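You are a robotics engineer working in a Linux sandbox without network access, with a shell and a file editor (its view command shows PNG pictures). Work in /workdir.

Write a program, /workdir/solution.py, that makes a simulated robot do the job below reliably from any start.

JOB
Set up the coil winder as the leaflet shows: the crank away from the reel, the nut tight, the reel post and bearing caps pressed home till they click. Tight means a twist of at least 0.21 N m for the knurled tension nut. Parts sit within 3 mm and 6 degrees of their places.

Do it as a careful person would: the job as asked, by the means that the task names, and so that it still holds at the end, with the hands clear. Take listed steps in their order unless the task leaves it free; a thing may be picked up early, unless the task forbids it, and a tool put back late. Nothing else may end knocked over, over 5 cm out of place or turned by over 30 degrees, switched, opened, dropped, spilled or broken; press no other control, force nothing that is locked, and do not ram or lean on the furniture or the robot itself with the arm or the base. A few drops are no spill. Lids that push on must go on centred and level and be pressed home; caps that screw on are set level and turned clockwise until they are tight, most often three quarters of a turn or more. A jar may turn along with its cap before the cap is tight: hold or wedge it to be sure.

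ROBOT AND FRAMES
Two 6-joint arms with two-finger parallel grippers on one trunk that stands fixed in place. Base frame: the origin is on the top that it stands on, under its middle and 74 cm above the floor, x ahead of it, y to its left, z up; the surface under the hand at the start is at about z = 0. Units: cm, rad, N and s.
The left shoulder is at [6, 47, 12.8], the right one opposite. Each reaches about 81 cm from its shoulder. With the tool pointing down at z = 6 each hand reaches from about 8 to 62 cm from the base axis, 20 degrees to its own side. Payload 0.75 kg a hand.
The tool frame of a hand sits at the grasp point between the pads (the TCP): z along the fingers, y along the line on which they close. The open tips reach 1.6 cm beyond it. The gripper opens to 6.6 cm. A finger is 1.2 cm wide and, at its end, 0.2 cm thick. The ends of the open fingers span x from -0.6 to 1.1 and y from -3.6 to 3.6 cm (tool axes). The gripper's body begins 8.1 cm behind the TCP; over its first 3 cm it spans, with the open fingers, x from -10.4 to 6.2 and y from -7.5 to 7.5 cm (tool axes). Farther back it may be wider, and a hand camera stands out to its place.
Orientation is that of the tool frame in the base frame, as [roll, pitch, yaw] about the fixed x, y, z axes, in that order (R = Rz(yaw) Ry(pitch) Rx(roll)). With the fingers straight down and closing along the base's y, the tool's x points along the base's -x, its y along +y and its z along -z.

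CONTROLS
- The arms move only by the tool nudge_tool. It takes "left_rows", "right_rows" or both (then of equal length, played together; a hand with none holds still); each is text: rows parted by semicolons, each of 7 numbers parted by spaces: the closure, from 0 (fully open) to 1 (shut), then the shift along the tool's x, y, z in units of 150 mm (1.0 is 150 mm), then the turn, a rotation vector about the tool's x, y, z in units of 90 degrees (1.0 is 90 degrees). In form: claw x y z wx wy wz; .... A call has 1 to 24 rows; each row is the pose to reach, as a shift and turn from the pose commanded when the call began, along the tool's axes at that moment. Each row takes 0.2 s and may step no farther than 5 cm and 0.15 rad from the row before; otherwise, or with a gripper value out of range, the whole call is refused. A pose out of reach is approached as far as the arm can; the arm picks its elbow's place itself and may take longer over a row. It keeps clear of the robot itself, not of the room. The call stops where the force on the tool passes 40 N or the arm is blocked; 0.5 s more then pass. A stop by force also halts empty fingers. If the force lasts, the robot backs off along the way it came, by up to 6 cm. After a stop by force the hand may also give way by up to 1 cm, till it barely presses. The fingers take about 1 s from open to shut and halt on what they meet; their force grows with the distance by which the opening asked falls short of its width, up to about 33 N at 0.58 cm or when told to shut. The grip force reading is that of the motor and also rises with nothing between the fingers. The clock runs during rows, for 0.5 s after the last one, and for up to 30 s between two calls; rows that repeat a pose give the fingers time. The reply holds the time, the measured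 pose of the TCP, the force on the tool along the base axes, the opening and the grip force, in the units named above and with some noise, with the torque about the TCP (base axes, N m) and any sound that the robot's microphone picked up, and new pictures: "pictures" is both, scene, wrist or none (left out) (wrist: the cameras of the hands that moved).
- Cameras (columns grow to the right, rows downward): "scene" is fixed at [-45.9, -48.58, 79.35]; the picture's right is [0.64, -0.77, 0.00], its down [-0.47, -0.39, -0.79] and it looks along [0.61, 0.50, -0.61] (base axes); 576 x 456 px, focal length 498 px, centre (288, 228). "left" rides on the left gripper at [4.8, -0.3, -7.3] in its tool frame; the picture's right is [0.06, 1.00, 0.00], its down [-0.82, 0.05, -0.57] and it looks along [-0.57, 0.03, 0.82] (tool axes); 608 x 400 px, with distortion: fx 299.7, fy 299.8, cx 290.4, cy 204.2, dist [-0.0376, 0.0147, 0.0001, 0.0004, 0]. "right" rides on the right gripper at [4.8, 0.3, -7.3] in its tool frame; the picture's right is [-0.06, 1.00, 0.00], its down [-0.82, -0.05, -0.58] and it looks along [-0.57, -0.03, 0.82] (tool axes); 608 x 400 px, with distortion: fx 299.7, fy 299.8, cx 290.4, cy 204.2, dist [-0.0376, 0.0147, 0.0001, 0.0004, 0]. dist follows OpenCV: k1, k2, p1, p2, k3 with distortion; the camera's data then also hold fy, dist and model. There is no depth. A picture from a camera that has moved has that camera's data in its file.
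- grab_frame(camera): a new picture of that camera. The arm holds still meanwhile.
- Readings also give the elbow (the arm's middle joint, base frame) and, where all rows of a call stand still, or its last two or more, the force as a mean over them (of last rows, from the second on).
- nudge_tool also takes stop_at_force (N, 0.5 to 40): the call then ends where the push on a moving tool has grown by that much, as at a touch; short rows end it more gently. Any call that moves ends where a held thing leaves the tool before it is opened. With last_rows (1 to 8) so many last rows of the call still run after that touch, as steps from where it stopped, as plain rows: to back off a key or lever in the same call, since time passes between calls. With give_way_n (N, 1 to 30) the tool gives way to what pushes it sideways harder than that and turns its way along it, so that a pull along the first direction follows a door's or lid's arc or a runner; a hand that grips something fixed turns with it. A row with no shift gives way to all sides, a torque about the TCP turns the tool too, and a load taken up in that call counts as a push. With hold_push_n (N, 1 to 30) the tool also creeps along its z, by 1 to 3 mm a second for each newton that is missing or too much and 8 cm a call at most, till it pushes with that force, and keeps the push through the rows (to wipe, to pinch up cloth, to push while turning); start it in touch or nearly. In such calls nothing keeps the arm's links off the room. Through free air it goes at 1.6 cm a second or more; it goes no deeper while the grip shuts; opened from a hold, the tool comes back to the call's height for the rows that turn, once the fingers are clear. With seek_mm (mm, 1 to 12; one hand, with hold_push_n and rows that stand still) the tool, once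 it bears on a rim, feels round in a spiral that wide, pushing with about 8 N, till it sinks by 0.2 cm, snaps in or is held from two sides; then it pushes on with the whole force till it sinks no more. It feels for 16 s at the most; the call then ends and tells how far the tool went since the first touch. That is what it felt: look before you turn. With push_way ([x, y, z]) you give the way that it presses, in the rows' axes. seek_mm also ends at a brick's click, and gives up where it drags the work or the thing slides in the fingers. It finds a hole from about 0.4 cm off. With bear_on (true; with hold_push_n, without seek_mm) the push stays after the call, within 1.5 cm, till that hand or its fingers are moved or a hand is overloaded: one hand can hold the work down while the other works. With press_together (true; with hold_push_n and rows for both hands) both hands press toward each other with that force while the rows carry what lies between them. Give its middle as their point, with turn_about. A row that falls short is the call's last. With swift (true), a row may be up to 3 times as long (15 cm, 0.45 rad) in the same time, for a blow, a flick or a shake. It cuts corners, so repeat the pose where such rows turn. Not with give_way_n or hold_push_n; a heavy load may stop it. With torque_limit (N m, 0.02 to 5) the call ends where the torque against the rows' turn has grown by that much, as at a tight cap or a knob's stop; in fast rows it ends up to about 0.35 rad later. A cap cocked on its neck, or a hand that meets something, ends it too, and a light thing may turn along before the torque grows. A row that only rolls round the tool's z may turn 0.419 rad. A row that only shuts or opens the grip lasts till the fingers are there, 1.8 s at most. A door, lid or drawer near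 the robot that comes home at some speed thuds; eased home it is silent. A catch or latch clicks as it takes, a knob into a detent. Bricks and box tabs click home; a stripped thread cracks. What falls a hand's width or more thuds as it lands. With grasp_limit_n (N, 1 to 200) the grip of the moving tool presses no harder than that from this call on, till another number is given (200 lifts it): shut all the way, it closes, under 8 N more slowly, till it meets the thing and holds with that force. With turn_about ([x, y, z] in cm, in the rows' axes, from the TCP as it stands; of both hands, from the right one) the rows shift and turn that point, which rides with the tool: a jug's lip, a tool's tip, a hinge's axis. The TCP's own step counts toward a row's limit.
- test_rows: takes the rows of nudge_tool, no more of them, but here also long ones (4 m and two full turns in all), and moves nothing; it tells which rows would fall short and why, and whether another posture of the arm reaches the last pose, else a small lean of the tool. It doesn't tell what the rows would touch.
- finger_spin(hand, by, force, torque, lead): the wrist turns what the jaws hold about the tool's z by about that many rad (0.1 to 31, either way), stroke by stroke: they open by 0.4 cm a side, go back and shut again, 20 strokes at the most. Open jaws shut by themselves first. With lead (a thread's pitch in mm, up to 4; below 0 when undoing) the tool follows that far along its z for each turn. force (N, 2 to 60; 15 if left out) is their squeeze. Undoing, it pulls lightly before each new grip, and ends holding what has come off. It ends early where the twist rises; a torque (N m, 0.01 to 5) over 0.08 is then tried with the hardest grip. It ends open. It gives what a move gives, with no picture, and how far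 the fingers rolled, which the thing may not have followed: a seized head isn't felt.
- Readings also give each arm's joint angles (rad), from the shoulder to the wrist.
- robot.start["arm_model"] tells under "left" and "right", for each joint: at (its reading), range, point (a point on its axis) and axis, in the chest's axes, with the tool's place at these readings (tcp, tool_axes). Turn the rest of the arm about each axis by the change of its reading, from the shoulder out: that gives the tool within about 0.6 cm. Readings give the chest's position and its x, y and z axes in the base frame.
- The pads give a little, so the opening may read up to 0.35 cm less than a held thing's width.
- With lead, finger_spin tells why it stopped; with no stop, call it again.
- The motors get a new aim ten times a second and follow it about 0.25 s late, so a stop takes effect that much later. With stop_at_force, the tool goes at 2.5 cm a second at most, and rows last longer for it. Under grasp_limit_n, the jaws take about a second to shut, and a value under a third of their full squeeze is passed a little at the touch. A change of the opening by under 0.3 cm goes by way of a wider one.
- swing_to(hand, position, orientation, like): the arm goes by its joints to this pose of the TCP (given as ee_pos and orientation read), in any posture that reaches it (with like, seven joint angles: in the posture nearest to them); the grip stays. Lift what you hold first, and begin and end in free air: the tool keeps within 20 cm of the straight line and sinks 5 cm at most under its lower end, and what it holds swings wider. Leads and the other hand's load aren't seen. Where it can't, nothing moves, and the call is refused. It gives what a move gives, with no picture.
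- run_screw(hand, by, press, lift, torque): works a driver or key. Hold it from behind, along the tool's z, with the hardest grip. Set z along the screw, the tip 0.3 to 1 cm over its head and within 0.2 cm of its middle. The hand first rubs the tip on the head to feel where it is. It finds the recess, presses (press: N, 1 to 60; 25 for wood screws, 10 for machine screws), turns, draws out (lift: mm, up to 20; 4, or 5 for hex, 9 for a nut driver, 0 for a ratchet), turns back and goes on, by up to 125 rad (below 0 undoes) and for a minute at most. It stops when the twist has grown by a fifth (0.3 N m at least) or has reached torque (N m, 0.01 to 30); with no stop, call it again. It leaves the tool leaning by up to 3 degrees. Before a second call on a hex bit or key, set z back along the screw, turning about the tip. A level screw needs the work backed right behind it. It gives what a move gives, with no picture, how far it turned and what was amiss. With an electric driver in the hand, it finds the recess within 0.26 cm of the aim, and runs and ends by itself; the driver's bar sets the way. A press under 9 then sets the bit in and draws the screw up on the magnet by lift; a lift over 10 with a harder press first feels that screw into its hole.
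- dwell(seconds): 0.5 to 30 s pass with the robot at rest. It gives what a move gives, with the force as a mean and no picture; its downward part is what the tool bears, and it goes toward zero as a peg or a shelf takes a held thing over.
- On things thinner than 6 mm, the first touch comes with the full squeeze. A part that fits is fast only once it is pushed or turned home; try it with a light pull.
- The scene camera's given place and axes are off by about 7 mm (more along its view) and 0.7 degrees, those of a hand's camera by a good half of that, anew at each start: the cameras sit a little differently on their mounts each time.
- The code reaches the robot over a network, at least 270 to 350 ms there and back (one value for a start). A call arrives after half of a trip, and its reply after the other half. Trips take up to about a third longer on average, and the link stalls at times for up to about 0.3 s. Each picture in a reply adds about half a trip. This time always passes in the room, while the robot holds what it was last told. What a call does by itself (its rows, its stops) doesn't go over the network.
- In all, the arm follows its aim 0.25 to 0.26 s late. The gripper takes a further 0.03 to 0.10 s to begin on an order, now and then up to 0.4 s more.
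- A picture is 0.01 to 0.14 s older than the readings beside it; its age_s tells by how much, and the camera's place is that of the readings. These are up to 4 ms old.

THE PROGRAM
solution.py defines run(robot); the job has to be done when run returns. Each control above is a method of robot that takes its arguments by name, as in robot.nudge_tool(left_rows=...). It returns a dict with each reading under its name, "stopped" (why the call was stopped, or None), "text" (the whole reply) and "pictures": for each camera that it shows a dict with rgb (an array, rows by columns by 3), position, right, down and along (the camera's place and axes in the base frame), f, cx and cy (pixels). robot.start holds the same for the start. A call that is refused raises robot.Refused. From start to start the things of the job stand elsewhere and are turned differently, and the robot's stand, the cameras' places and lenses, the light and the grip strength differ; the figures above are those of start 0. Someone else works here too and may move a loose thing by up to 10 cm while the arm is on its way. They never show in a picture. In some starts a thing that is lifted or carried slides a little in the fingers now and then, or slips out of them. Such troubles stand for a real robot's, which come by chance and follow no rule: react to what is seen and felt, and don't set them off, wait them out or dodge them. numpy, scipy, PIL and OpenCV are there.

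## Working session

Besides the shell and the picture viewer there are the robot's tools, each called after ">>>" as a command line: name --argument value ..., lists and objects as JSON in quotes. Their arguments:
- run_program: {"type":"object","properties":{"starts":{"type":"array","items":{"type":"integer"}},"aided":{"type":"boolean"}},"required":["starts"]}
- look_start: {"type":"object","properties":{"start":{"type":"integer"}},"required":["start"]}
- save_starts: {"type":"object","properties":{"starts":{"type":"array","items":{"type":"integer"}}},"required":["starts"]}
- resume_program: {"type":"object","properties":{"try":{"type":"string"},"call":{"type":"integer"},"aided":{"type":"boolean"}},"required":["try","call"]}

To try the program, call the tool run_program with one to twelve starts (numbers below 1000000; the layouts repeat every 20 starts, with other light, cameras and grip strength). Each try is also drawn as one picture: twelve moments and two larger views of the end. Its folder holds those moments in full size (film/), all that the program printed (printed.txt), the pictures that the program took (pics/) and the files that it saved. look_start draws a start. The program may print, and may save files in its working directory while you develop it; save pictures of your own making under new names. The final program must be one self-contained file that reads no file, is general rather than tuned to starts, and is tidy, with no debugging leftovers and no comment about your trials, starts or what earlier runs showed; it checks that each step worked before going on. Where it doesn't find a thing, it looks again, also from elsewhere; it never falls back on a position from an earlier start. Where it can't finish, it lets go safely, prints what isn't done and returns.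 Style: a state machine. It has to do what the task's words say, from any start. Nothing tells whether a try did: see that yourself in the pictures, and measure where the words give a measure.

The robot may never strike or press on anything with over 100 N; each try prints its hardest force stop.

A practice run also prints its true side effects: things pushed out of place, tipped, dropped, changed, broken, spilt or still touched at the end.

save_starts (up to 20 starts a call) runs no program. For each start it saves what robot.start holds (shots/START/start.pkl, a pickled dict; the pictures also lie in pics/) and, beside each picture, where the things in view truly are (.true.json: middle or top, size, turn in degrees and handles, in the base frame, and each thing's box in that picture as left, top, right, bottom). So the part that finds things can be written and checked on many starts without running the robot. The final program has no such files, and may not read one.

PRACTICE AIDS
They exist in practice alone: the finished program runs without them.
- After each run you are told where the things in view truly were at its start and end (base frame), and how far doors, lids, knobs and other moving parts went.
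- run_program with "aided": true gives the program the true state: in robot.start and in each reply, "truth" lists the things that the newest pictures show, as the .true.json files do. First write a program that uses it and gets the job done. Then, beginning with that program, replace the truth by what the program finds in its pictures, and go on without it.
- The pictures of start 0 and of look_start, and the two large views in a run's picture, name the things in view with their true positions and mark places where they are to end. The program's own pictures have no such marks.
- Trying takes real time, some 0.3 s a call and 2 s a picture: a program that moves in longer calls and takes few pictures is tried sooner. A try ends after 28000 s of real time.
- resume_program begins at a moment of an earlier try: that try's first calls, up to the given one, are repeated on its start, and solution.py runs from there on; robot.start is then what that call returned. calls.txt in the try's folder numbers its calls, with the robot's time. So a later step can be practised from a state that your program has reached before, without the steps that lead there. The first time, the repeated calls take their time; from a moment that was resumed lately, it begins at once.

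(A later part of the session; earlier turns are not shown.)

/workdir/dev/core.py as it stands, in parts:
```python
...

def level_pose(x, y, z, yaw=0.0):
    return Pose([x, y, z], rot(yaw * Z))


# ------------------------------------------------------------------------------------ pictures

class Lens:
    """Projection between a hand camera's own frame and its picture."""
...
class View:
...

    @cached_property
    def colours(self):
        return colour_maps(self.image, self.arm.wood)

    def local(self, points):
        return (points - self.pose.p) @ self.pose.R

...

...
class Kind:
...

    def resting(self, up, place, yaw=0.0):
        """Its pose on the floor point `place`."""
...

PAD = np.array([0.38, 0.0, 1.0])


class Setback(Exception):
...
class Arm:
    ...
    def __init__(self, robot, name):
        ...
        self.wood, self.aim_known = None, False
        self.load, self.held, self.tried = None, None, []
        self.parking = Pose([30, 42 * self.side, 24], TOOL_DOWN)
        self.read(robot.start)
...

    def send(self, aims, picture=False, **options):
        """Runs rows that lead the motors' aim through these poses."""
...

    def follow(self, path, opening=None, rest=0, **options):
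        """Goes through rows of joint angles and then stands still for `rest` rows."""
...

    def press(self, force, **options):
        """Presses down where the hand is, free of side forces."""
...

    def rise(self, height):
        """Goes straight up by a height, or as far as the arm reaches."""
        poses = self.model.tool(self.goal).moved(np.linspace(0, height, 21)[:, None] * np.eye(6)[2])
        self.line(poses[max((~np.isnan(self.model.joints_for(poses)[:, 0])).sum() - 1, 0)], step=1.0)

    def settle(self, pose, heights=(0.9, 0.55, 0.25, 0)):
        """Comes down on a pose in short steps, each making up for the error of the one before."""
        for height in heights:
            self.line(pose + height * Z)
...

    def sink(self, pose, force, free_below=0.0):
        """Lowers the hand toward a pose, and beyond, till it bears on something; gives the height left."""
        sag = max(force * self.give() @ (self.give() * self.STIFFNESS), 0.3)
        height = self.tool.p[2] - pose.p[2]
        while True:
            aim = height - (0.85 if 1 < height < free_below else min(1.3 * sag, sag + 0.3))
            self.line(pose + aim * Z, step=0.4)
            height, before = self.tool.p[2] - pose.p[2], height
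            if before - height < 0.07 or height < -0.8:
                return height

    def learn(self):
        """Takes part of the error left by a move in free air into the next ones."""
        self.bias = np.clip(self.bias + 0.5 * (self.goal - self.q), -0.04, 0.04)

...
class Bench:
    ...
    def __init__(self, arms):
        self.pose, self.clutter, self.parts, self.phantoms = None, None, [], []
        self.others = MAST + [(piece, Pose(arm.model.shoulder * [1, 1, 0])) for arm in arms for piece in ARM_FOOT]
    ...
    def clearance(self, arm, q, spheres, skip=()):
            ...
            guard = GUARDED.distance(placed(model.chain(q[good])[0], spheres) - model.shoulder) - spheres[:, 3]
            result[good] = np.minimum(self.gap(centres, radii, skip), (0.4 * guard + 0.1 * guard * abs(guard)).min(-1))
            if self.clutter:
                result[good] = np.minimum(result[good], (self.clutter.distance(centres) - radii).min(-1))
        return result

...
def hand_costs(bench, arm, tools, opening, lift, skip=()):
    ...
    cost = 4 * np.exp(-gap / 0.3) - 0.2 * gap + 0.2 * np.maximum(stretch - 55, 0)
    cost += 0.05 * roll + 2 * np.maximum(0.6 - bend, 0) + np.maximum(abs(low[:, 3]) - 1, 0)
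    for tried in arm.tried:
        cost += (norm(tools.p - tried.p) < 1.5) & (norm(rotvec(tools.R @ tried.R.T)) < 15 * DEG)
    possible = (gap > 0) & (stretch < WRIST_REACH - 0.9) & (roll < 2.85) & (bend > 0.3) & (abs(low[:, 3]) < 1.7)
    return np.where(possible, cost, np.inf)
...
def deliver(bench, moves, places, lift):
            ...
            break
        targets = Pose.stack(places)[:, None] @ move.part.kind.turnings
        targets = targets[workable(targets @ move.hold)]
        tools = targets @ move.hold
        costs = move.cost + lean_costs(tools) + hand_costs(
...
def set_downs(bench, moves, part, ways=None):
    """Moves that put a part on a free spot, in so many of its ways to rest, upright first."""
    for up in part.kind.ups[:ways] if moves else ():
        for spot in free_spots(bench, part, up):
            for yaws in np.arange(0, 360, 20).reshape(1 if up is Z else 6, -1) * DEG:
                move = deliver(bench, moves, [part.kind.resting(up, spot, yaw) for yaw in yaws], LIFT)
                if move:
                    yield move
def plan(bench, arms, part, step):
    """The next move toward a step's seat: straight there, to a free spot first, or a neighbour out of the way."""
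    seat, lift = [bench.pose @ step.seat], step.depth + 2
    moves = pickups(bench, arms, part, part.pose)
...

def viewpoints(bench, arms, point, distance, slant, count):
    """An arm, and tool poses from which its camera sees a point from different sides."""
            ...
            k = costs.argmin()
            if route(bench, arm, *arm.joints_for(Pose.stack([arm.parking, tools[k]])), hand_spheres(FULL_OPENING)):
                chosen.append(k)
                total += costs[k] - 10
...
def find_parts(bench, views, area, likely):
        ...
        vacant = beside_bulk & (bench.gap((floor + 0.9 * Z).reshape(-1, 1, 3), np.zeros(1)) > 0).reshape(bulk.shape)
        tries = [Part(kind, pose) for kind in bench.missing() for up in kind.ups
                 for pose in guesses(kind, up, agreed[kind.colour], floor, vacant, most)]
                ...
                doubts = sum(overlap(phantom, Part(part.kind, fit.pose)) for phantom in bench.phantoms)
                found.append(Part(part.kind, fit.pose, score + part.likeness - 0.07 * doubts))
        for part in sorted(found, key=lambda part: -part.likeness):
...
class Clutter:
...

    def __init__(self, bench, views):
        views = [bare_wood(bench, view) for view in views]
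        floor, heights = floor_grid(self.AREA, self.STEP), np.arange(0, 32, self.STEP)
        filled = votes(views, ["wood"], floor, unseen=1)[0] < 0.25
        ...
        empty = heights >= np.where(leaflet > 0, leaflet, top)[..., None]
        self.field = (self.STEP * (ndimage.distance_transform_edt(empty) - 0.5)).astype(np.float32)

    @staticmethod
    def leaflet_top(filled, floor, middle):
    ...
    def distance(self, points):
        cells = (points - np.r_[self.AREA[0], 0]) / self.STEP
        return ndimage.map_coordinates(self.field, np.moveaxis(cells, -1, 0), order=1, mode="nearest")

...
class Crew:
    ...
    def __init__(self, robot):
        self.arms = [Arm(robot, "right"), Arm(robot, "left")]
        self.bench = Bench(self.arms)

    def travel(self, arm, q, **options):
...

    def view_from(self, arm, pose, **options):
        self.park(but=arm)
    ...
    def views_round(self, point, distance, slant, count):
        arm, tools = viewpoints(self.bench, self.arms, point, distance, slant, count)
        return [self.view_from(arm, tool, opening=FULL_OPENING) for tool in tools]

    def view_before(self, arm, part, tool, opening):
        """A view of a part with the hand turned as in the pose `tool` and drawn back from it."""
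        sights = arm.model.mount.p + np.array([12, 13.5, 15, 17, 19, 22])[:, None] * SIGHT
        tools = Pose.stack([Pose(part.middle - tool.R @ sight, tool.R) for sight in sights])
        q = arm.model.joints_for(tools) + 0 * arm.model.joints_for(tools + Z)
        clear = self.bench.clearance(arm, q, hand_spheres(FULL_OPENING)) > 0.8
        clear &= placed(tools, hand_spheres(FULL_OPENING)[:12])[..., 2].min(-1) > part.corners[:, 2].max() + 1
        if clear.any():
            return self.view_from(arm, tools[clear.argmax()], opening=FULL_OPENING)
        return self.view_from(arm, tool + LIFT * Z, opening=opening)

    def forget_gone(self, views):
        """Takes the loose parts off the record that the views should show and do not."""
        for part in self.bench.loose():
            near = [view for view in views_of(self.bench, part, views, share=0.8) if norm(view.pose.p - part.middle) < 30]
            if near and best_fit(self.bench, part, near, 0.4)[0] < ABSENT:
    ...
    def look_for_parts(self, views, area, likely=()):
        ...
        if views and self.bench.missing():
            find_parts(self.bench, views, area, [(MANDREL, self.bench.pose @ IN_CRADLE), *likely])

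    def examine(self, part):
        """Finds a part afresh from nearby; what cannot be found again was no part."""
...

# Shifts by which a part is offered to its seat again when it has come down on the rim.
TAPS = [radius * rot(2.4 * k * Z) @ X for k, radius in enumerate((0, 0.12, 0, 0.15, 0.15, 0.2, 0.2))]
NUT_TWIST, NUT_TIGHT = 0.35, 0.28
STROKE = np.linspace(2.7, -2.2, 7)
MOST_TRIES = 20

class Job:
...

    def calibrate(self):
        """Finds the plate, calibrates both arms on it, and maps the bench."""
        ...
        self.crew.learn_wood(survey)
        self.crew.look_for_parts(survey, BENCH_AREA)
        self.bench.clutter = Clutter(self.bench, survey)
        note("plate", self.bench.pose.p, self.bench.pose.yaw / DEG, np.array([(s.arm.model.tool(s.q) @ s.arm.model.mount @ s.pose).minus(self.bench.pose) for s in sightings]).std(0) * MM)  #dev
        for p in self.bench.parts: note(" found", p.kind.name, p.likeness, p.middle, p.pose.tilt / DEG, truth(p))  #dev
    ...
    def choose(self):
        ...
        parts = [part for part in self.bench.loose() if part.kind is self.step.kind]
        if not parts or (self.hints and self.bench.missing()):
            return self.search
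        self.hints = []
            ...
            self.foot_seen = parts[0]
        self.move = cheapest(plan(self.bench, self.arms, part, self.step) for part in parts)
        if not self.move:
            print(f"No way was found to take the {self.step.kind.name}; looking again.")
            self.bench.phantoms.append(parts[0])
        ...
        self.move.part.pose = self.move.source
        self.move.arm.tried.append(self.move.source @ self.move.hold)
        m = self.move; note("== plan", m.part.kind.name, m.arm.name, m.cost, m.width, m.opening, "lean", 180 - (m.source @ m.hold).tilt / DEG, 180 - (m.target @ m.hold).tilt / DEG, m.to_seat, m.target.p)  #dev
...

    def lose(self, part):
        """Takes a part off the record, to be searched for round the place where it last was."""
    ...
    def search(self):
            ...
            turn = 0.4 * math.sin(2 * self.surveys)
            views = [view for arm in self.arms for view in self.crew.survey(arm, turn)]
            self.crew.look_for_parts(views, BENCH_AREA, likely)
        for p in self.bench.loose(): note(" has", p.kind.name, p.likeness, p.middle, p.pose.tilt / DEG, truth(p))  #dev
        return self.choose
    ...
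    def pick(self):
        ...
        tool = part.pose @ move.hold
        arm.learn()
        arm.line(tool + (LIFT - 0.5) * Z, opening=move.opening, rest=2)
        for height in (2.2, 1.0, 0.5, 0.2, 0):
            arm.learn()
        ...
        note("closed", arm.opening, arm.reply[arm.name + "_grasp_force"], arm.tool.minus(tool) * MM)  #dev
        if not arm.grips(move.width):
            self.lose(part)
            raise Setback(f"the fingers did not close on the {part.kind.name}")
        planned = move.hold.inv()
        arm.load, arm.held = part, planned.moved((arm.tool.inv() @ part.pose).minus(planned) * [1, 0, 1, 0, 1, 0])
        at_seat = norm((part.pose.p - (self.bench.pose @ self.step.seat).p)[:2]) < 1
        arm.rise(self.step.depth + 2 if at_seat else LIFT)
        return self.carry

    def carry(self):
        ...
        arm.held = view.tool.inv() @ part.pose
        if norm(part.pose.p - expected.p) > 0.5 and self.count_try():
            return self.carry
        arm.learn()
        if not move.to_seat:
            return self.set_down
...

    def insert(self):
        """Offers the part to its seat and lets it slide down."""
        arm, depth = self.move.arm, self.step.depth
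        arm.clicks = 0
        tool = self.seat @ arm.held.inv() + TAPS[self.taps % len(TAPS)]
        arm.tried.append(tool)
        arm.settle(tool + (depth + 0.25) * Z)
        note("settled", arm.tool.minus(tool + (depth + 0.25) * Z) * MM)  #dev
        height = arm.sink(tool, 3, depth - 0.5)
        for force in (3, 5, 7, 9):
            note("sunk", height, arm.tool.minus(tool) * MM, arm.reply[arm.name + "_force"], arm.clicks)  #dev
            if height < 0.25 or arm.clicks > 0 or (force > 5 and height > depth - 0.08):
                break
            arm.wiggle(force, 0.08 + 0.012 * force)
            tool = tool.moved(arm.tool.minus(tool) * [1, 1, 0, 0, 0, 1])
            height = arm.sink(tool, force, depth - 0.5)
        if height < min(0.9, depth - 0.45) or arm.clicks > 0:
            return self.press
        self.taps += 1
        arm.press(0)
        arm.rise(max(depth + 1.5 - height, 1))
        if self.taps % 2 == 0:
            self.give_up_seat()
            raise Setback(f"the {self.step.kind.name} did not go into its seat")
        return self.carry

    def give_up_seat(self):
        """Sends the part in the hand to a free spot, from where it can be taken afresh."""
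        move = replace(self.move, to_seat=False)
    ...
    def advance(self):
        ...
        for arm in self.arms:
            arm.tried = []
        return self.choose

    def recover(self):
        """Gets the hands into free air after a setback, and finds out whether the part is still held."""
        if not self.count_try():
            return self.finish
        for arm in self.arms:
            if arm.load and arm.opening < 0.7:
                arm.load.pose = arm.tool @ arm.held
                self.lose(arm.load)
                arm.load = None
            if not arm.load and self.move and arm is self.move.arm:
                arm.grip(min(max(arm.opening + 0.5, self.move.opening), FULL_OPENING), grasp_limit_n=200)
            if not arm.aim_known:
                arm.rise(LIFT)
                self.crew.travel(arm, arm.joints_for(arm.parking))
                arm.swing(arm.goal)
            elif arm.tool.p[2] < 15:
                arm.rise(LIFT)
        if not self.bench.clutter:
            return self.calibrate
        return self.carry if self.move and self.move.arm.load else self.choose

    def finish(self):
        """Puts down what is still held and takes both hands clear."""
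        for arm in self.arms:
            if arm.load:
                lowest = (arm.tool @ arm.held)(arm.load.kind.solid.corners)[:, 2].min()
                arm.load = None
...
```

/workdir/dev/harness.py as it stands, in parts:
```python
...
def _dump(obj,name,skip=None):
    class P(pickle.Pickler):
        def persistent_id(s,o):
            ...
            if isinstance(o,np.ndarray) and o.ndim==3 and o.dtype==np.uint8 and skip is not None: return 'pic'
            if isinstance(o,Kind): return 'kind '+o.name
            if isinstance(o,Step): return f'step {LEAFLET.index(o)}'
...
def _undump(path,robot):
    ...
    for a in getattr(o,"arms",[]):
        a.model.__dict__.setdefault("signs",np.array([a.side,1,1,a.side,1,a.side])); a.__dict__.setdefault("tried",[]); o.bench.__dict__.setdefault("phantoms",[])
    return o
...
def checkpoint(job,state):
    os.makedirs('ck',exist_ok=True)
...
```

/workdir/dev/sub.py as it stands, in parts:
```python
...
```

```bash
cd /workdir && rm -rf /tmp/src_bak2 && cp -r src /tmp/src_bak2 && cat > /tmp/e1.py <<'EOF'
import sys; sys.path.insert(0,'dev')
from sub import *
# ---- arm
S('f_arm','''        self.load, self.held, self.tried = None, None, []
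''','''        self.load = self.gripped = self.held = None
        self.shunned = []
''')
C('f_arm','    def send(self','    def follow(self','''    def dislike(self, tools):
        """The cost of tool poses for being like those that have been tried or refused."""
        return sum(weight * np.exp(-norm(tools.minus(pose) / np.repeat([1.5, 15 * DEG], 3)) ** 2)
                   for pose, weight in self.shunned)

    def rows_to(self, aims):
        """The argument that tells the robot to lead the motors' aim through these poses."""
        closure = float(np.clip(1 - self.opening_asked / FULL_OPENING, 0, 1))
        steps = (self.aim.inv() @ aims).minus(Pose()) / np.repeat([15, math.pi / 2], 3)
        return {self.name + "_rows": ";".join(" ".join(f"{v:.6f}" for v in (closure, *step)) for step in steps)}

    def allows(self, path):
        """Asks the robot whether it would go through rows of joint angles."""
        path = path[::-(len(path) // self.ROWS + 1)][::-1]
        aims = self.model.chain(path + self.lead(path, np.diff(path, axis=0, prepend=[self.q])))[0]
        return "fall short" not in self.robot.test_rows(**self.rows_to(aims))["text"]

    def send(self, aims, picture=False, **options):
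        """Leads the motors' aim through these poses, in as many rows and calls as it takes."""
        rows, turn = [], self.ROW_TURN * (3 if options.get("swift") else 1)
        for before, after in zip([self.aim] + aims, aims):
            step = after.minus(before)
            count = int(max(norm(step[:3]) / self.ROW_SHIFT, norm(step[3:]) / turn)) + 1
            rows += [before.moved(step * (k + 1) / count) for k in range(count)]
        while rows:
            batch, rows = Pose.stack(rows[:self.ROWS]), rows[self.ROWS:]
            pictures = "wrist" if picture and not rows else "none"
            self.read(self.robot.nudge_tool(pictures=pictures, **self.rows_to(batch), **options))
            self.aim = batch[-1]
            if self.reply["stopped"] or "out of reach" in self.reply["text"]:
                self.shunned.append((self.model.tool(self.goal), REFUSED))
                self.goal, self.aim, self.aim_known = self.q, pose_of(self.reply, self.name), False
                raise Setback(f"the {self.name} arm stopped: {self.reply['stopped'] or 'out of reach'}")

''')
S('f_arm','''PAD = np.array([0.38, 0.0, 1.0])
''','''PAD = np.array([0.38, 0.0, 1.0])
TRIED, REFUSED = 1.0, 5.0
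''')
C('f_arm','    def rise(self','    def settle(self','''    def rise(self, height):
        """Goes straight up by a height, or as far as the arm reaches."""
        poses = self.model.tool(self.goal).moved(np.linspace(0, height, 21)[:, None] * np.eye(6)[2])
        reached = np.cumprod(~np.isnan(self.model.joints_for(poses)[:, 0])).sum()
        if reached:
            self.line(poses[reached - 1], step=1.0)

''')
C('f_arm','    def sink(self','    def learn(self','''    def sink(self, pose, force, free_below=0.0):
        """Lowers the hand toward a pose, and beyond, till it bears on something; gives the height left."""
        force = max(force, 0.3 / (self.give() ** 2 @ self.STIFFNESS))
        height, stalls = self.tool.p[2] - pose.p[2], 0
        while stalls < 2 and height > -0.8:
            if stalls:
                self.follow(self.joints_for(pose + (height - 0.08) * Z) + force * self.give())
            else:
                self.line(pose + (height - (0.85 if 1 < height < free_below else 0.3)) * Z, step=0.4)
            height, before = self.tool.p[2] - pose.p[2], height
            stalls = stalls + 1 if before - height < 0.08 else 0
        return height

''')
# ---- parts
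C('d2_parts','''    @cached_property
    def turnings''','    def resting','''    @cached_property
    def turnings(self):
        """The turns about its axis that leave it as it was."""
        return even_turns(self.turns)

''')
S('a_geometry','''def level_pose(x, y, z, yaw=0.0):
    return Pose([x, y, z], rot(yaw * Z))
''','''def level_pose(x, y, z, yaw=0.0):
    return Pose([x, y, z], rot(yaw * Z))


def even_turns(count):
    return Pose(np.zeros((count, 3)), rot(np.arange(count)[:, None] * 2 * math.pi / count * Z))
''')
# ---- plan
S('h_plan','''    for tried in arm.tried:
        cost += (norm(tools.p - tried.p) < 1.5) & (norm(rotvec(tools.R @ tried.R.T)) < 15 * DEG)
''','')
S('h_plan','''np.maximum(abs(low[:, 3]) - 1, 0)
''','''np.maximum(abs(low[:, 3]) - 1, 0) + arm.dislike(tools)
''')
S('h_plan','''        targets = Pose.stack(places)[:, None] @ move.part.kind.turnings
        targets = targets[workable(targets @ move.hold)]
''','''        targets = places[workable(places @ move.hold)]
''')
S('h_plan','''    for up in part.kind.ups[:ways] if moves else ():
''','''    turnings = even_turns(36 if part.kind.turns > 2 else 2)
    for up in part.kind.ups[:ways] if moves else ():
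''')
S('h_plan','''                move = deliver(bench, moves, [part.kind.resting(up, spot, yaw) for yaw in yaws], LIFT)
''','''                places = Pose.stack([part.kind.resting(up, spot, yaw) for yaw in yaws])[:, None] @ turnings
                move = deliver(bench, moves, places, LIFT)
''')
S('h_plan','seat, lift = [bench.pose @ step.seat], step.depth + 2','seat, lift = bench.pose @ step.seat @ part.kind.turnings, step.depth + 2')
S('h_plan','def viewpoints(bench, arms, point, distance, slant, count):','def viewpoints(bench, arms, point, distance, slant, count, attainable):')
S('h_plan','''            if route(bench, arm, *arm.joints_for(Pose.stack([arm.parking, tools[k]])), hand_spheres(FULL_OPENING)):
''','''            if attainable(arm, tools[k]):
''')
# ---- find
S('i_find','''        tries = [Part(kind, pose) for kind in bench.missing()''','''        vacant &= bench.clutter.distance(floor + 14 * Z) > 0
        tries = [Part(kind, pose) for kind in bench.missing()''')
S('i_find','0.07 * doubts','0.04 * doubts')
C('i_find','''    def __init__(self, bench, views):
        views = [bare_wood''','''        floor, heights =''','''    def __init__(self):
        self.field = None

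    def carve(self, bench, views):
        """Takes away the room that the views show to be empty or to be filled by known things."""
        views = [bare_wood(bench, view) for view in views]
''')
S('i_find','''        self.field = (self.STEP * (ndimage.distance_transform_edt(empty) - 0.5)).astype(np.float32)
''','''        field = (self.STEP * (ndimage.distance_transform_edt(empty) - 0.5)).astype(np.float32)
        self.field = field if self.field is None else np.maximum(self.field, field)
''')
S('i_find','''        cells = (points - np.r_[self.AREA[0], 0]) / self.STEP
''','''        if self.field is None:
            return np.full(points.shape[:-1], np.inf)
        cells = (points - np.r_[self.AREA[0], 0]) / self.STEP
''')
S('g_bench','self.pose, self.clutter, self.parts, self.phantoms = None, None, [], []','self.pose, self.clutter, self.parts, self.phantoms = None, Clutter(), [], []')
S('g_bench','''            result[good] = np.minimum(self.gap(centres, radii, skip), (0.4 * guard + 0.1 * guard * abs(guard)).min(-1))
            if self.clutter:
                result[good] = np.minimum(result[good], (self.clutter.distance(centres) - radii).min(-1))
''','''            result[good] = np.min([self.gap(centres, radii, skip), (self.clutter.distance(centres) - radii).min(-1),
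                                   (0.4 * guard + 0.1 * guard * abs(guard)).min(-1)], 0)
''')
# ---- crew
S('j_crew','''        self.bench = Bench(self.arms)
''','''        self.bench, self.overview = Bench(self.arms), []
''')
S('j_crew','''    def view_from(self, arm''','''    def attainable(self, arm, tool, opening=FULL_OPENING, drop=0.0):
        """Whether a hand can get over a pose and come down on it; near its shoulder the robot is asked, too."""
        parking, last = arm.joints_for(arm.parking), arm.joints_for(Pose.stack([tool + drop * Z, tool]))
        way = route(self.bench, arm, parking, last[0], hand_spheres(opening))
        allowed = bool(way)
        if way and norm((tool.p - arm.model.shoulder)[:2]) < 26:
            self.park()
            if arm.opening_asked != opening:
                arm.grip(opening)
            allowed = arm.allows(np.vstack([way, last]))
            note("asked", arm.name, allowed, tool.p, norm((tool.p - arm.model.shoulder)[:2]), tool.R[:, 2], tool.R[:, 1], opening, arm.opening)  #dev
        if not allowed:
            arm.shunned.append((tool, REFUSED))
        return allowed

    def view_from(self, arm''')
S('j_crew','viewpoints(self.bench, self.arms, point, distance, slant, count)','viewpoints(self.bench, self.arms, point, distance, slant, count, self.attainable)')
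C('j_crew','    def view_before(self','    def forget_gone','''    def view_before(self, arm, part, tool, opening):
        """A steep view of a part, with the hand turned much as in the pose `tool` and drawn back from it."""
        sight = tool.R @ SIGHT
        steeper = rot(max(math.acos(-sight[2]) - 33 * DEG, 0) * unit(np.cross(Z, sight))) @ tool.R
        tools = Pose.stack([Pose(part.middle - axes @ (arm.model.mount.p + distance * SIGHT), axes)
                            for axes in (steeper, tool.R) for distance in (12, 13.5, 15, 17, 19, 22)])
        q = arm.model.joints_for(tools) + 0 * arm.model.joints_for(tools + Z)
        clear = (self.bench.clearance(arm, q, hand_spheres(FULL_OPENING)) > 0.8) & (arm.dislike(tools) < REFUSED / 2)
        clear &= placed(tools, hand_spheres(FULL_OPENING)[:12])[..., 2].min(-1) > part.corners[:, 2].max() + 1
        for k in np.flatnonzero(clear):
            if self.attainable(arm, tools[k]):
                return self.view_from(arm, tools[k], opening=FULL_OPENING)
        return self.view_from(arm, tool + LIFT * Z, opening=opening)

''')
S('j_crew','''*likely])
''','''*likely])
            self.bench.clutter.carve(self.bench, self.overview)
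''')
# ---- job
C('k_job','# Shifts by which','NUT_TWIST','''# How far a part is shifted (x, y) and its rim is turned each time that it is offered to its seat.
TAPS = [(0, 0, 0), (0, 0, 0.06), (0.05, 0.07, -0.06), (0, 0, 0), (-0.1, 0.05, -0.06), (0.03, -0.12, 0.06),
        (0.15, 0, 0), (0, 0.17, 0.1), (-0.14, -0.12, -0.1)]
''')
S('k_job','MOST_TRIES = 20','MOST_TRIES, MOST_PLANS = 24, 25')
S('k_job','''        self.crew.look_for_parts(survey, BENCH_AREA)
        self.bench.clutter = Clutter(self.bench, survey)
''','''        self.crew.overview = survey
        self.crew.look_for_parts(survey, BENCH_AREA)
''')
S('k_job','''        if not parts or (self.hints and self.bench.missing()):
''','''        if not parts or (self.bench.missing() and (self.hints or self.surveys < 2)):
''')
S('k_job','''        self.move = cheapest(plan(self.bench, self.arms, part, self.step) for part in parts)
        if not self.move:
''','''        self.move = self.next_move(parts)
        if not self.move:
''')
S('k_job','self.move.arm.tried.append(self.move.source @ self.move.hold)','self.move.arm.shunned.append((self.move.source @ self.move.hold, TRIED))')
S('k_job','''    def lose(self, part):''','''    def next_move(self, parts):
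        """The best of the planned moves that the hand can get to, or None."""
        for _ in range(MOST_PLANS):
            move = cheapest(plan(self.bench, self.arms, part, self.step) for part in parts)
            if not move or self.crew.attainable(move.arm, move.source @ move.hold, move.opening, LIFT):
                return move
        return None

    def lose(self, part):''')
S('k_job','''            views = [view for arm in self.arms for view in self.crew.survey(arm, turn)]
            self.crew.look_for_parts(views, BENCH_AREA, likely)
''','''            self.crew.overview = [view for arm in self.arms for view in self.crew.survey(arm, turn)]
            self.crew.look_for_parts(self.crew.overview, BENCH_AREA, likely)
''')
S('k_job','''        arm.line(tool + (LIFT - 0.5) * Z, opening=move.opening, rest=2)
''','''        arm.grip(move.opening)
        self.crew.travel(arm, arm.joints_for(tool + (LIFT - 0.5) * Z), rest=2)
''')
S('k_job','''        arm.learn()
        arm.grip(move.opening)
''','''        arm.grip(move.opening)
''')
S('k_job','''        arm.load, arm.held = part, planned.moved((arm.tool.inv() @ part.pose).minus(planned) * [1, 0, 1, 0, 1, 0])
''','''        arm.held = arm.gripped = planned.moved((arm.tool.inv() @ part.pose).minus(planned) * [1, 0, 1, 0, 1, 0])
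        arm.load = part
''')
S('k_job','''        if not arm.grips(move.width):
            raise Setback(f"the {part.kind.name} is not in the grip as it was")
        part.pose = view.tool @ arm.held
''','''        if arm.opening < EMPTY or (move.to_seat and not arm.grips(move.width)):
            raise Setback(f"the {part.kind.name} is not in the grip as it was")
        part.pose = view.tool @ arm.gripped
''')
S('k_job','''> 0.5 and self.count_try():
            return self.carry
''','''> 0.5 and self.count_try():
            arm.gripped = arm.held
            return self.carry
''')
S('f_arm','''TRIED, REFUSED = 1.0, 5.0
''','''EMPTY = 0.7
TRIED, REFUSED = 1.0, 5.0
''')
C('k_job','    def insert(self','    def press(self','''    def insert(self):
        """Offers the part to its seat and lets it slide down; where it meets the rim, it is offered anew."""
        part, arm, depth = self.move.part, self.move.arm, self.step.depth
        x, y, turn = TAPS[self.taps % len(TAPS)]
        yaw = turn / norm((part.corners - part.pose.p)[:, :2]).max()
        tool = self.seat.moved(np.array([x, y, 0, 0, 0, yaw])) @ arm.held.inv()
        self.taps, arm.clicks = self.taps + 1, 0
        last_offer = self.taps % 3 == 0
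        arm.settle(tool + (depth + 0.25) * Z)
        note("settled", arm.tool.minus(tool + (depth + 0.25) * Z) * MM)  #dev
        height = arm.sink(tool, 3, depth - 2.2)
        for force in (3, 5, 7):
            note("sunk", height, arm.tool.minus(tool) * MM, arm.reply[arm.name + "_force"], arm.clicks)  #dev
            on_rim = height > depth - 0.12
            if height < 0.25 or arm.clicks > 0 or (on_rim and (force > 3 or not last_offer)):
                break
            arm.wiggle(force, 0.08 + 0.012 * force)
            height = arm.sink(tool, force, depth - 2.2)
        if height < min(0.9, depth - 0.4) or arm.clicks > 0:
            return self.press
        arm.press(0)
        arm.rise(max(depth + 1.5 - height, 1))
        if last_offer:
            arm.shunned.append((tool, 2 * TRIED))
            raise Setback(f"the {part.kind.name} did not go into its seat")
        return self.carry

''')
S('k_job','arm.tried = []','arm.shunned = []')
C('k_job','    def recover(self','    def finish(self','''    def recover(self):
        """Gets the hands into free air after a setback; a part that is still held is sent to a free spot."""
        if not self.count_try():
            return self.finish
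        for arm in self.arms:
            if arm.load and arm.opening < EMPTY:
                arm.load.pose = arm.tool @ arm.held
                self.lose(arm.load)
                arm.load = None
            if not arm.load and self.move and arm is self.move.arm:
                arm.grip(min(max(arm.opening + 0.5, self.move.opening), FULL_OPENING), grasp_limit_n=200)
            if arm.tool.p[2] < 15:
                arm.rise(self.lift_from(arm.tool(PAD)))
            if not arm.aim_known:
                self.crew.travel(arm, arm.joints_for(arm.parking))
                arm.swing(arm.goal)
        if not self.crew.overview:
            return self.calibrate
        if not (self.move and self.move.arm.load):
            return self.choose
        move = replace(self.move, to_seat=False)
        self.move = next(set_downs(self.bench, [move], move.part), replace(move, target=move.source))
        move.part.likeness, move.part.examined = 0.0, False
        return self.carry

''')
S('k_job','''        at_seat = norm((part.pose.p - (self.bench.pose @ self.step.seat).p)[:2]) < 1
        arm.rise(self.step.depth + 2 if at_seat else LIFT)
''','''        arm.rise(self.lift_from(part.pose.p))
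''')
S('k_job','''    def calibrate(self):''','''    def lift_from(self, point):
        """How far the hand must rise from a point to get a part free, which is farther out of the seat."""
        at_seat = norm((point - self.bench.pose(self.step.seat.p))[:2]) < 1.5
        return self.step.depth + 2 if at_seat else LIFT

    def calibrate(self):''')
sub('/workdir/dev/harness.py',
("            if isinstance(o,Kind)","            if isinstance(o,View): return 'pic'\n            if isinstance(o,Kind)"),
("""    if job.bench.clutter:
        if not os.path.exists('ck/clutter.pkl'): _dump(job.bench.clutter,'ck/clutter.pkl')""","""    if job.bench.clutter.field is not None:
        if _T.get('field') is not job.bench.clutter.field: _dump(job.bench.clutter,'ck/clutter.pkl'); _T['field']=job.bench.clutter.field"""),
('a.__dict__.setdefault("tried",[])','a.__dict__.setdefault("shunned",[])'))
EOF
python3 /tmp/e1.py && python3 dev/build.py && cat dev/logger.py && cat dev/tplan.py && cat dev/tfind.py | head -60; grep -n "test_rows" -r dev/exp*.py | head
```

```text
import pickle, time, traceback, os, sys
class Logged:
    def __init__(s,robot):
        _R[0]=s; s._r=robot; s.start=robot.start; s.Refused=robot.Refused; s._f=open('log2.pkl','wb'); s.n=0; s.last=robot.start; s.truth=list(robot.start.get('truth',[])); s.alltruth=list(s.truth); s._put('start',{},robot.start)
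    def _put(s,name,k,r):
        r=dict(r); r['pictures']={h:{a:b for a,b in p.items() if a!='rgb'} for h,p in (r.get('pictures') or {}).items()}
        pickle.dump((name,k,r),s._f); s._f.flush()
    def __getattr__(s,name):
        if name.startswith('_'): raise AttributeError(name)
        f=getattr(s._r,name)
        def call(**k):
            r=f(**k); s.n+=1; s.last=r; s._put(name,k,r)
            if r.get('pictures'): s.truth=r.get('truth',[]); s.alltruth+=s.truth
            if r.get('heard'): note('HEARD',r['heard'])
            return r
        return call
_R=[None]
np.set_printoptions(precision=2,suppress=True,linewidth=250)
def note(*a):
    r=_R[0]
    with open('notes.txt','a') as f: print(r.n,f"{r.last['t']:.0f}s",*[f'{x:.2f}' if isinstance(x,float) else x for x in a],file=f)
def show(tag,view,*items):
    with open('shown.pkl','ab') as f: pickle.dump(dict(n=_R[0].n,tag=tag,arm=view.arm.name,q=view.q,opening=view.opening,png=cv2.imencode('.png',view.image)[1],poses=[(p.p,p.R) for _,p in items],truth=_R[0].truth),f)
    os.makedirs('dbg',exist_ok=True); im=cv2.resize(np.ascontiguousarray(view.image[...,::-1]),None,fx=2,fy=2,interpolation=cv2.INTER_CUBIC)
    for (shape,pose),col in zip(items,itertools.cycle([(0,255,0),(255,0,255),(0,255,255),(255,255,0)])):
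        pts=pose(shape.edges(pose.inv()(view.pose.p))[0]); pts=pts[view.shows(pts)]
        for p in view.project(pts)*2+0.5: cv2.circle(im,(int(p[0]*8),int(p[1]*8)),6,col,-1,cv2.LINE_AA,3)
    cv2.imwrite(f"dbg/{_R[0].n:04d}_{len(os.listdir('dbg')):02d}_{tag.replace(' ','_')}.jpg",im[::-1,::-1],[cv2.IMWRITE_JPEG_QUALITY,90])
from replay import *
a=sys.argv[1:]
for s in NUM[int(a[0][1:])::2] if a[0][0]=='h' else map(int,a):
    c=core.undump(f'/tmp/A{s}.pkl',None); b=c.bench; arms=c.arms; o=''; b.phantoms=[]
    for x in arms: x.tried=[]; x.goal=x.joints_for(x.parking)
    for st in LEAFLET:
        for i in range(6):
            t=time.time(); m=cheapest(plan(b,arms,p,st) for p in b.parts if p.kind is st.kind and not p.fitted)
            if not m: o+=f' {st.kind.name[-4:]} NONE;'; break
            x=m.arm; sp=hand_spheres(m.opening); q1=x.joints_for(m.source@m.hold+LIFT*Z); q2=x.joints_for(m.target@m.hold+(st.depth+1.8 if m.to_seat else LIFT-.5)*Z)
            ld=part_spheres(m.part.kind.solid); sp2=np.vstack([hand_spheres(m.width),np.c_[m.hold.inv()(ld[:,:3]),ld[:,3]]])
            r=''.join('' if route(b,x,u,v,w,k) else f'!R{n}' for n,(u,v,w,k) in enumerate([(x.goal,q1,sp,()),(q1,q2,sp2,[m.part]),(q2,x.goal,sp,[m.part])]))
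            if m.cost>2 or not m.to_seat or r: o+=f" {m.part.kind.name[-4:]} {m.arm.name[0]} {m.cost:.1f} {180-(m.source@m.hold).tilt/DEG:.0f}/{180-(m.target@m.hold).tilt/DEG:.0f}{r}"+(f' ({time.time()-t:.0f}s)' if time.time()-t>8 else '')+(';' if m.to_seat else f' ->{m.target.p.round().astype(int)[:2]} t{m.target.tilt/DEG:.0f}')
            m.part.pose=m.target
            if m.to_seat: m.part.fitted=True; break
    print(s,o,flush=True)
from replay import *
a=sys.argv[1:]; 
for s in NUM[int(a[0][1:])::2] if a[0][0]=='h' else map(int,a):
    d=ds(s); c=d['crew']; b=c.bench; t0=time.time(); V=d['V']
    if os.environ.get('SURVEY'): V=V[:12]+V[20:32]
    c.look_for_parts(V,BENCH_AREA); o=''; t1=time.time(); b.clutter=Clutter(b,V)
    core._dump(c,f'/tmp/A{s}.pkl')
    for p in sorted(b.parts,key=lambda p:KINDS.index(p.kind)):
        t=min(d['T'],key=lambda t:norm(p.middle-t['centre'])); e=norm(p.middle-t['centre']); ok=t['name']==p.kind.name and e<2.2 and (p.kind is MANDREL or abs(p.pose.tilt/DEG-t['tilt'])<5)
        if not ok or p.likeness<0.72: o+=f" {p.kind.name[-4:]} {p.likeness:.2f}"+('' if ok else f" WRONG[{t['name'][-6:]} {e:.1f} t{p.pose.tilt/DEG:.0f} {p.middle.round()}]")
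    print(s,round(t1-t0),round(time.time()-t1),o,[k.name for k in b.missing()],flush=True)
dev/exp5.py:18:            try: return robot.test_rows(**{arm.name+'_rows':";".join(" ".join(f"{v:.6f}" for v in (op,*s_)) for s_ in steps)})['text']
```

```bash
cd /workdir && cat > /tmp/e2.py <<'EOF'
import sys; sys.path.insert(0,'dev')
from sub import *
S('j_crew','''            self.bench.clutter.carve(self.bench, self.overview)
''','''            if any(self.bench.clutter.distance(part.corners).min() < 1 for part in self.bench.loose()):
                self.bench.clutter.carve(self.bench, self.overview)
''')
S('k_job','''        self.crew.look_for_parts(survey, BENCH_AREA)
''','''        self.crew.look_for_parts(survey, BENCH_AREA)
        self.bench.clutter.carve(self.bench, survey)
''')
S('k_job','at_seat = norm((point','at_seat = self.move and norm((point')
sub('/workdir/dev/logger.py',("s.n+=1; s.last=r;","s.n+=1; s.last=r if 't' in r else s.last;"))
sub('/workdir/dev/tplan.py',("x.tried=[]","x.shunned=[]"))
sub('/workdir/dev/tfind.py',("b.clutter=Clutter(b,V)","b.clutter.carve(b,V)"),("c.look_for_parts(V","b.clutter=Clutter(); c.overview=[]; b.phantoms=[]; c.look_for_parts(V"))
EOF
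python3 /tmp/e2.py && python3 dev/build.py; grep -l test_rows runs/*/calls.txt | head -3; ls runs | tail -20 | tr '\n' ' '; (./py dev/tplan.py h0 > /tmp/p0.txt 2>&1 &) ; ./py dev/tplan.py h1 2>&1 | tail -20; sleep 20; cat /tmp/p0.txt
```

```text
runs/020_start0/calls.txt
runs/020_start1/calls.txt
runs/020_start2/calls.txt
021_start51 021_start52 021_start53 021_start54 021_start55 021_start56 021_start58 022_start9 023_start1 023_start11 023_start12 023_start13 023_start14 023_start15 023_start16 023_start17 023_start18 023_start4 023_start6 023_start9 1   cap r 2.1 0/0 ->[12 -8] t0
3  llar l 2.1 0/0;  cap r 2.9 0/0 ->[12  0] t0
7  ller r 2.0 0/0; llar l 2.1 0/0;
13   pin l 4.6 35/55; ller r 3.0 0/0 ->[14  0] t0 ight l 3.6 0/0 ->[11  1] t90
19  llar l 3.8 10/10 (9s);  cap r 3.0 10/10;
46  ller r 2.1 0/0 (18s); ller r 4.6 35/35 (18s);
49   pin l 2.9 20/20; ller r 3.4 0/0 (15s) ->[14  8] t0 ller r 3.1 10/10; llar l 2.8 0/0;
52  ller r 3.1 10/10; llar l 2.2 0/0;
55  ller r 2.1 0/0; llar l 2.4 0/0;
58 
53   pin l 4.7 35/55; ller r 3.0 0/0 ->[14  0] t0 ight l 3.6 0/0 ->[11  1] t90
0  ller r 2.3 0/0 (9s); llar l 4.1 20/20 (11s);  cap l 4.5 0/0 ->[17 15] t0
2  ller l 2.1 0/0; ller r 3.0 10/10; ight l 4.9 10/10 (10s) ->[10 -4] t90 ight r 2.9 45/45;  cap l 3.0 0/0 ->[12  0] t0
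5  ller r 2.0 0/0;
10  ller r 2.1 0/0; llar l 3.7 10/10; ight l 3.3 45/45 ->[12  0] t0
17  ller r 2.1 0/0; ller r 2.3 0/0; ight r 50.0 10/10 ->[14 -9] t0 post r 4.3 1/1 (10s) ->[ 13 -15] t99 post r 2.4 44/55; disc r 3.6 45/45 (13s);
44  llar l 2.0 0/0;
48  ller r 2.3 0/0; llar l 2.6 0/0;
51  ller r 2.4 0/0;
54  ller r 3.8 10/10 (10s); llar l 2.2 0/0;
56 
42   pin l 2.0 35/55; ller l 2.1 0/0; ller r 3.0 10/10; ight l 4.9 10/10 ->[10 -4] t90 ight r 2.9 45/45;  cap l 3.0 0/0 ->[12  0] t0
```

```bash
cd /workdir && python3 dev/build.py dev "STOP=lambda j,s:_R[0].last['t']>2600" && python3 -m py_compile solution.py
```

```text
(no output)
```

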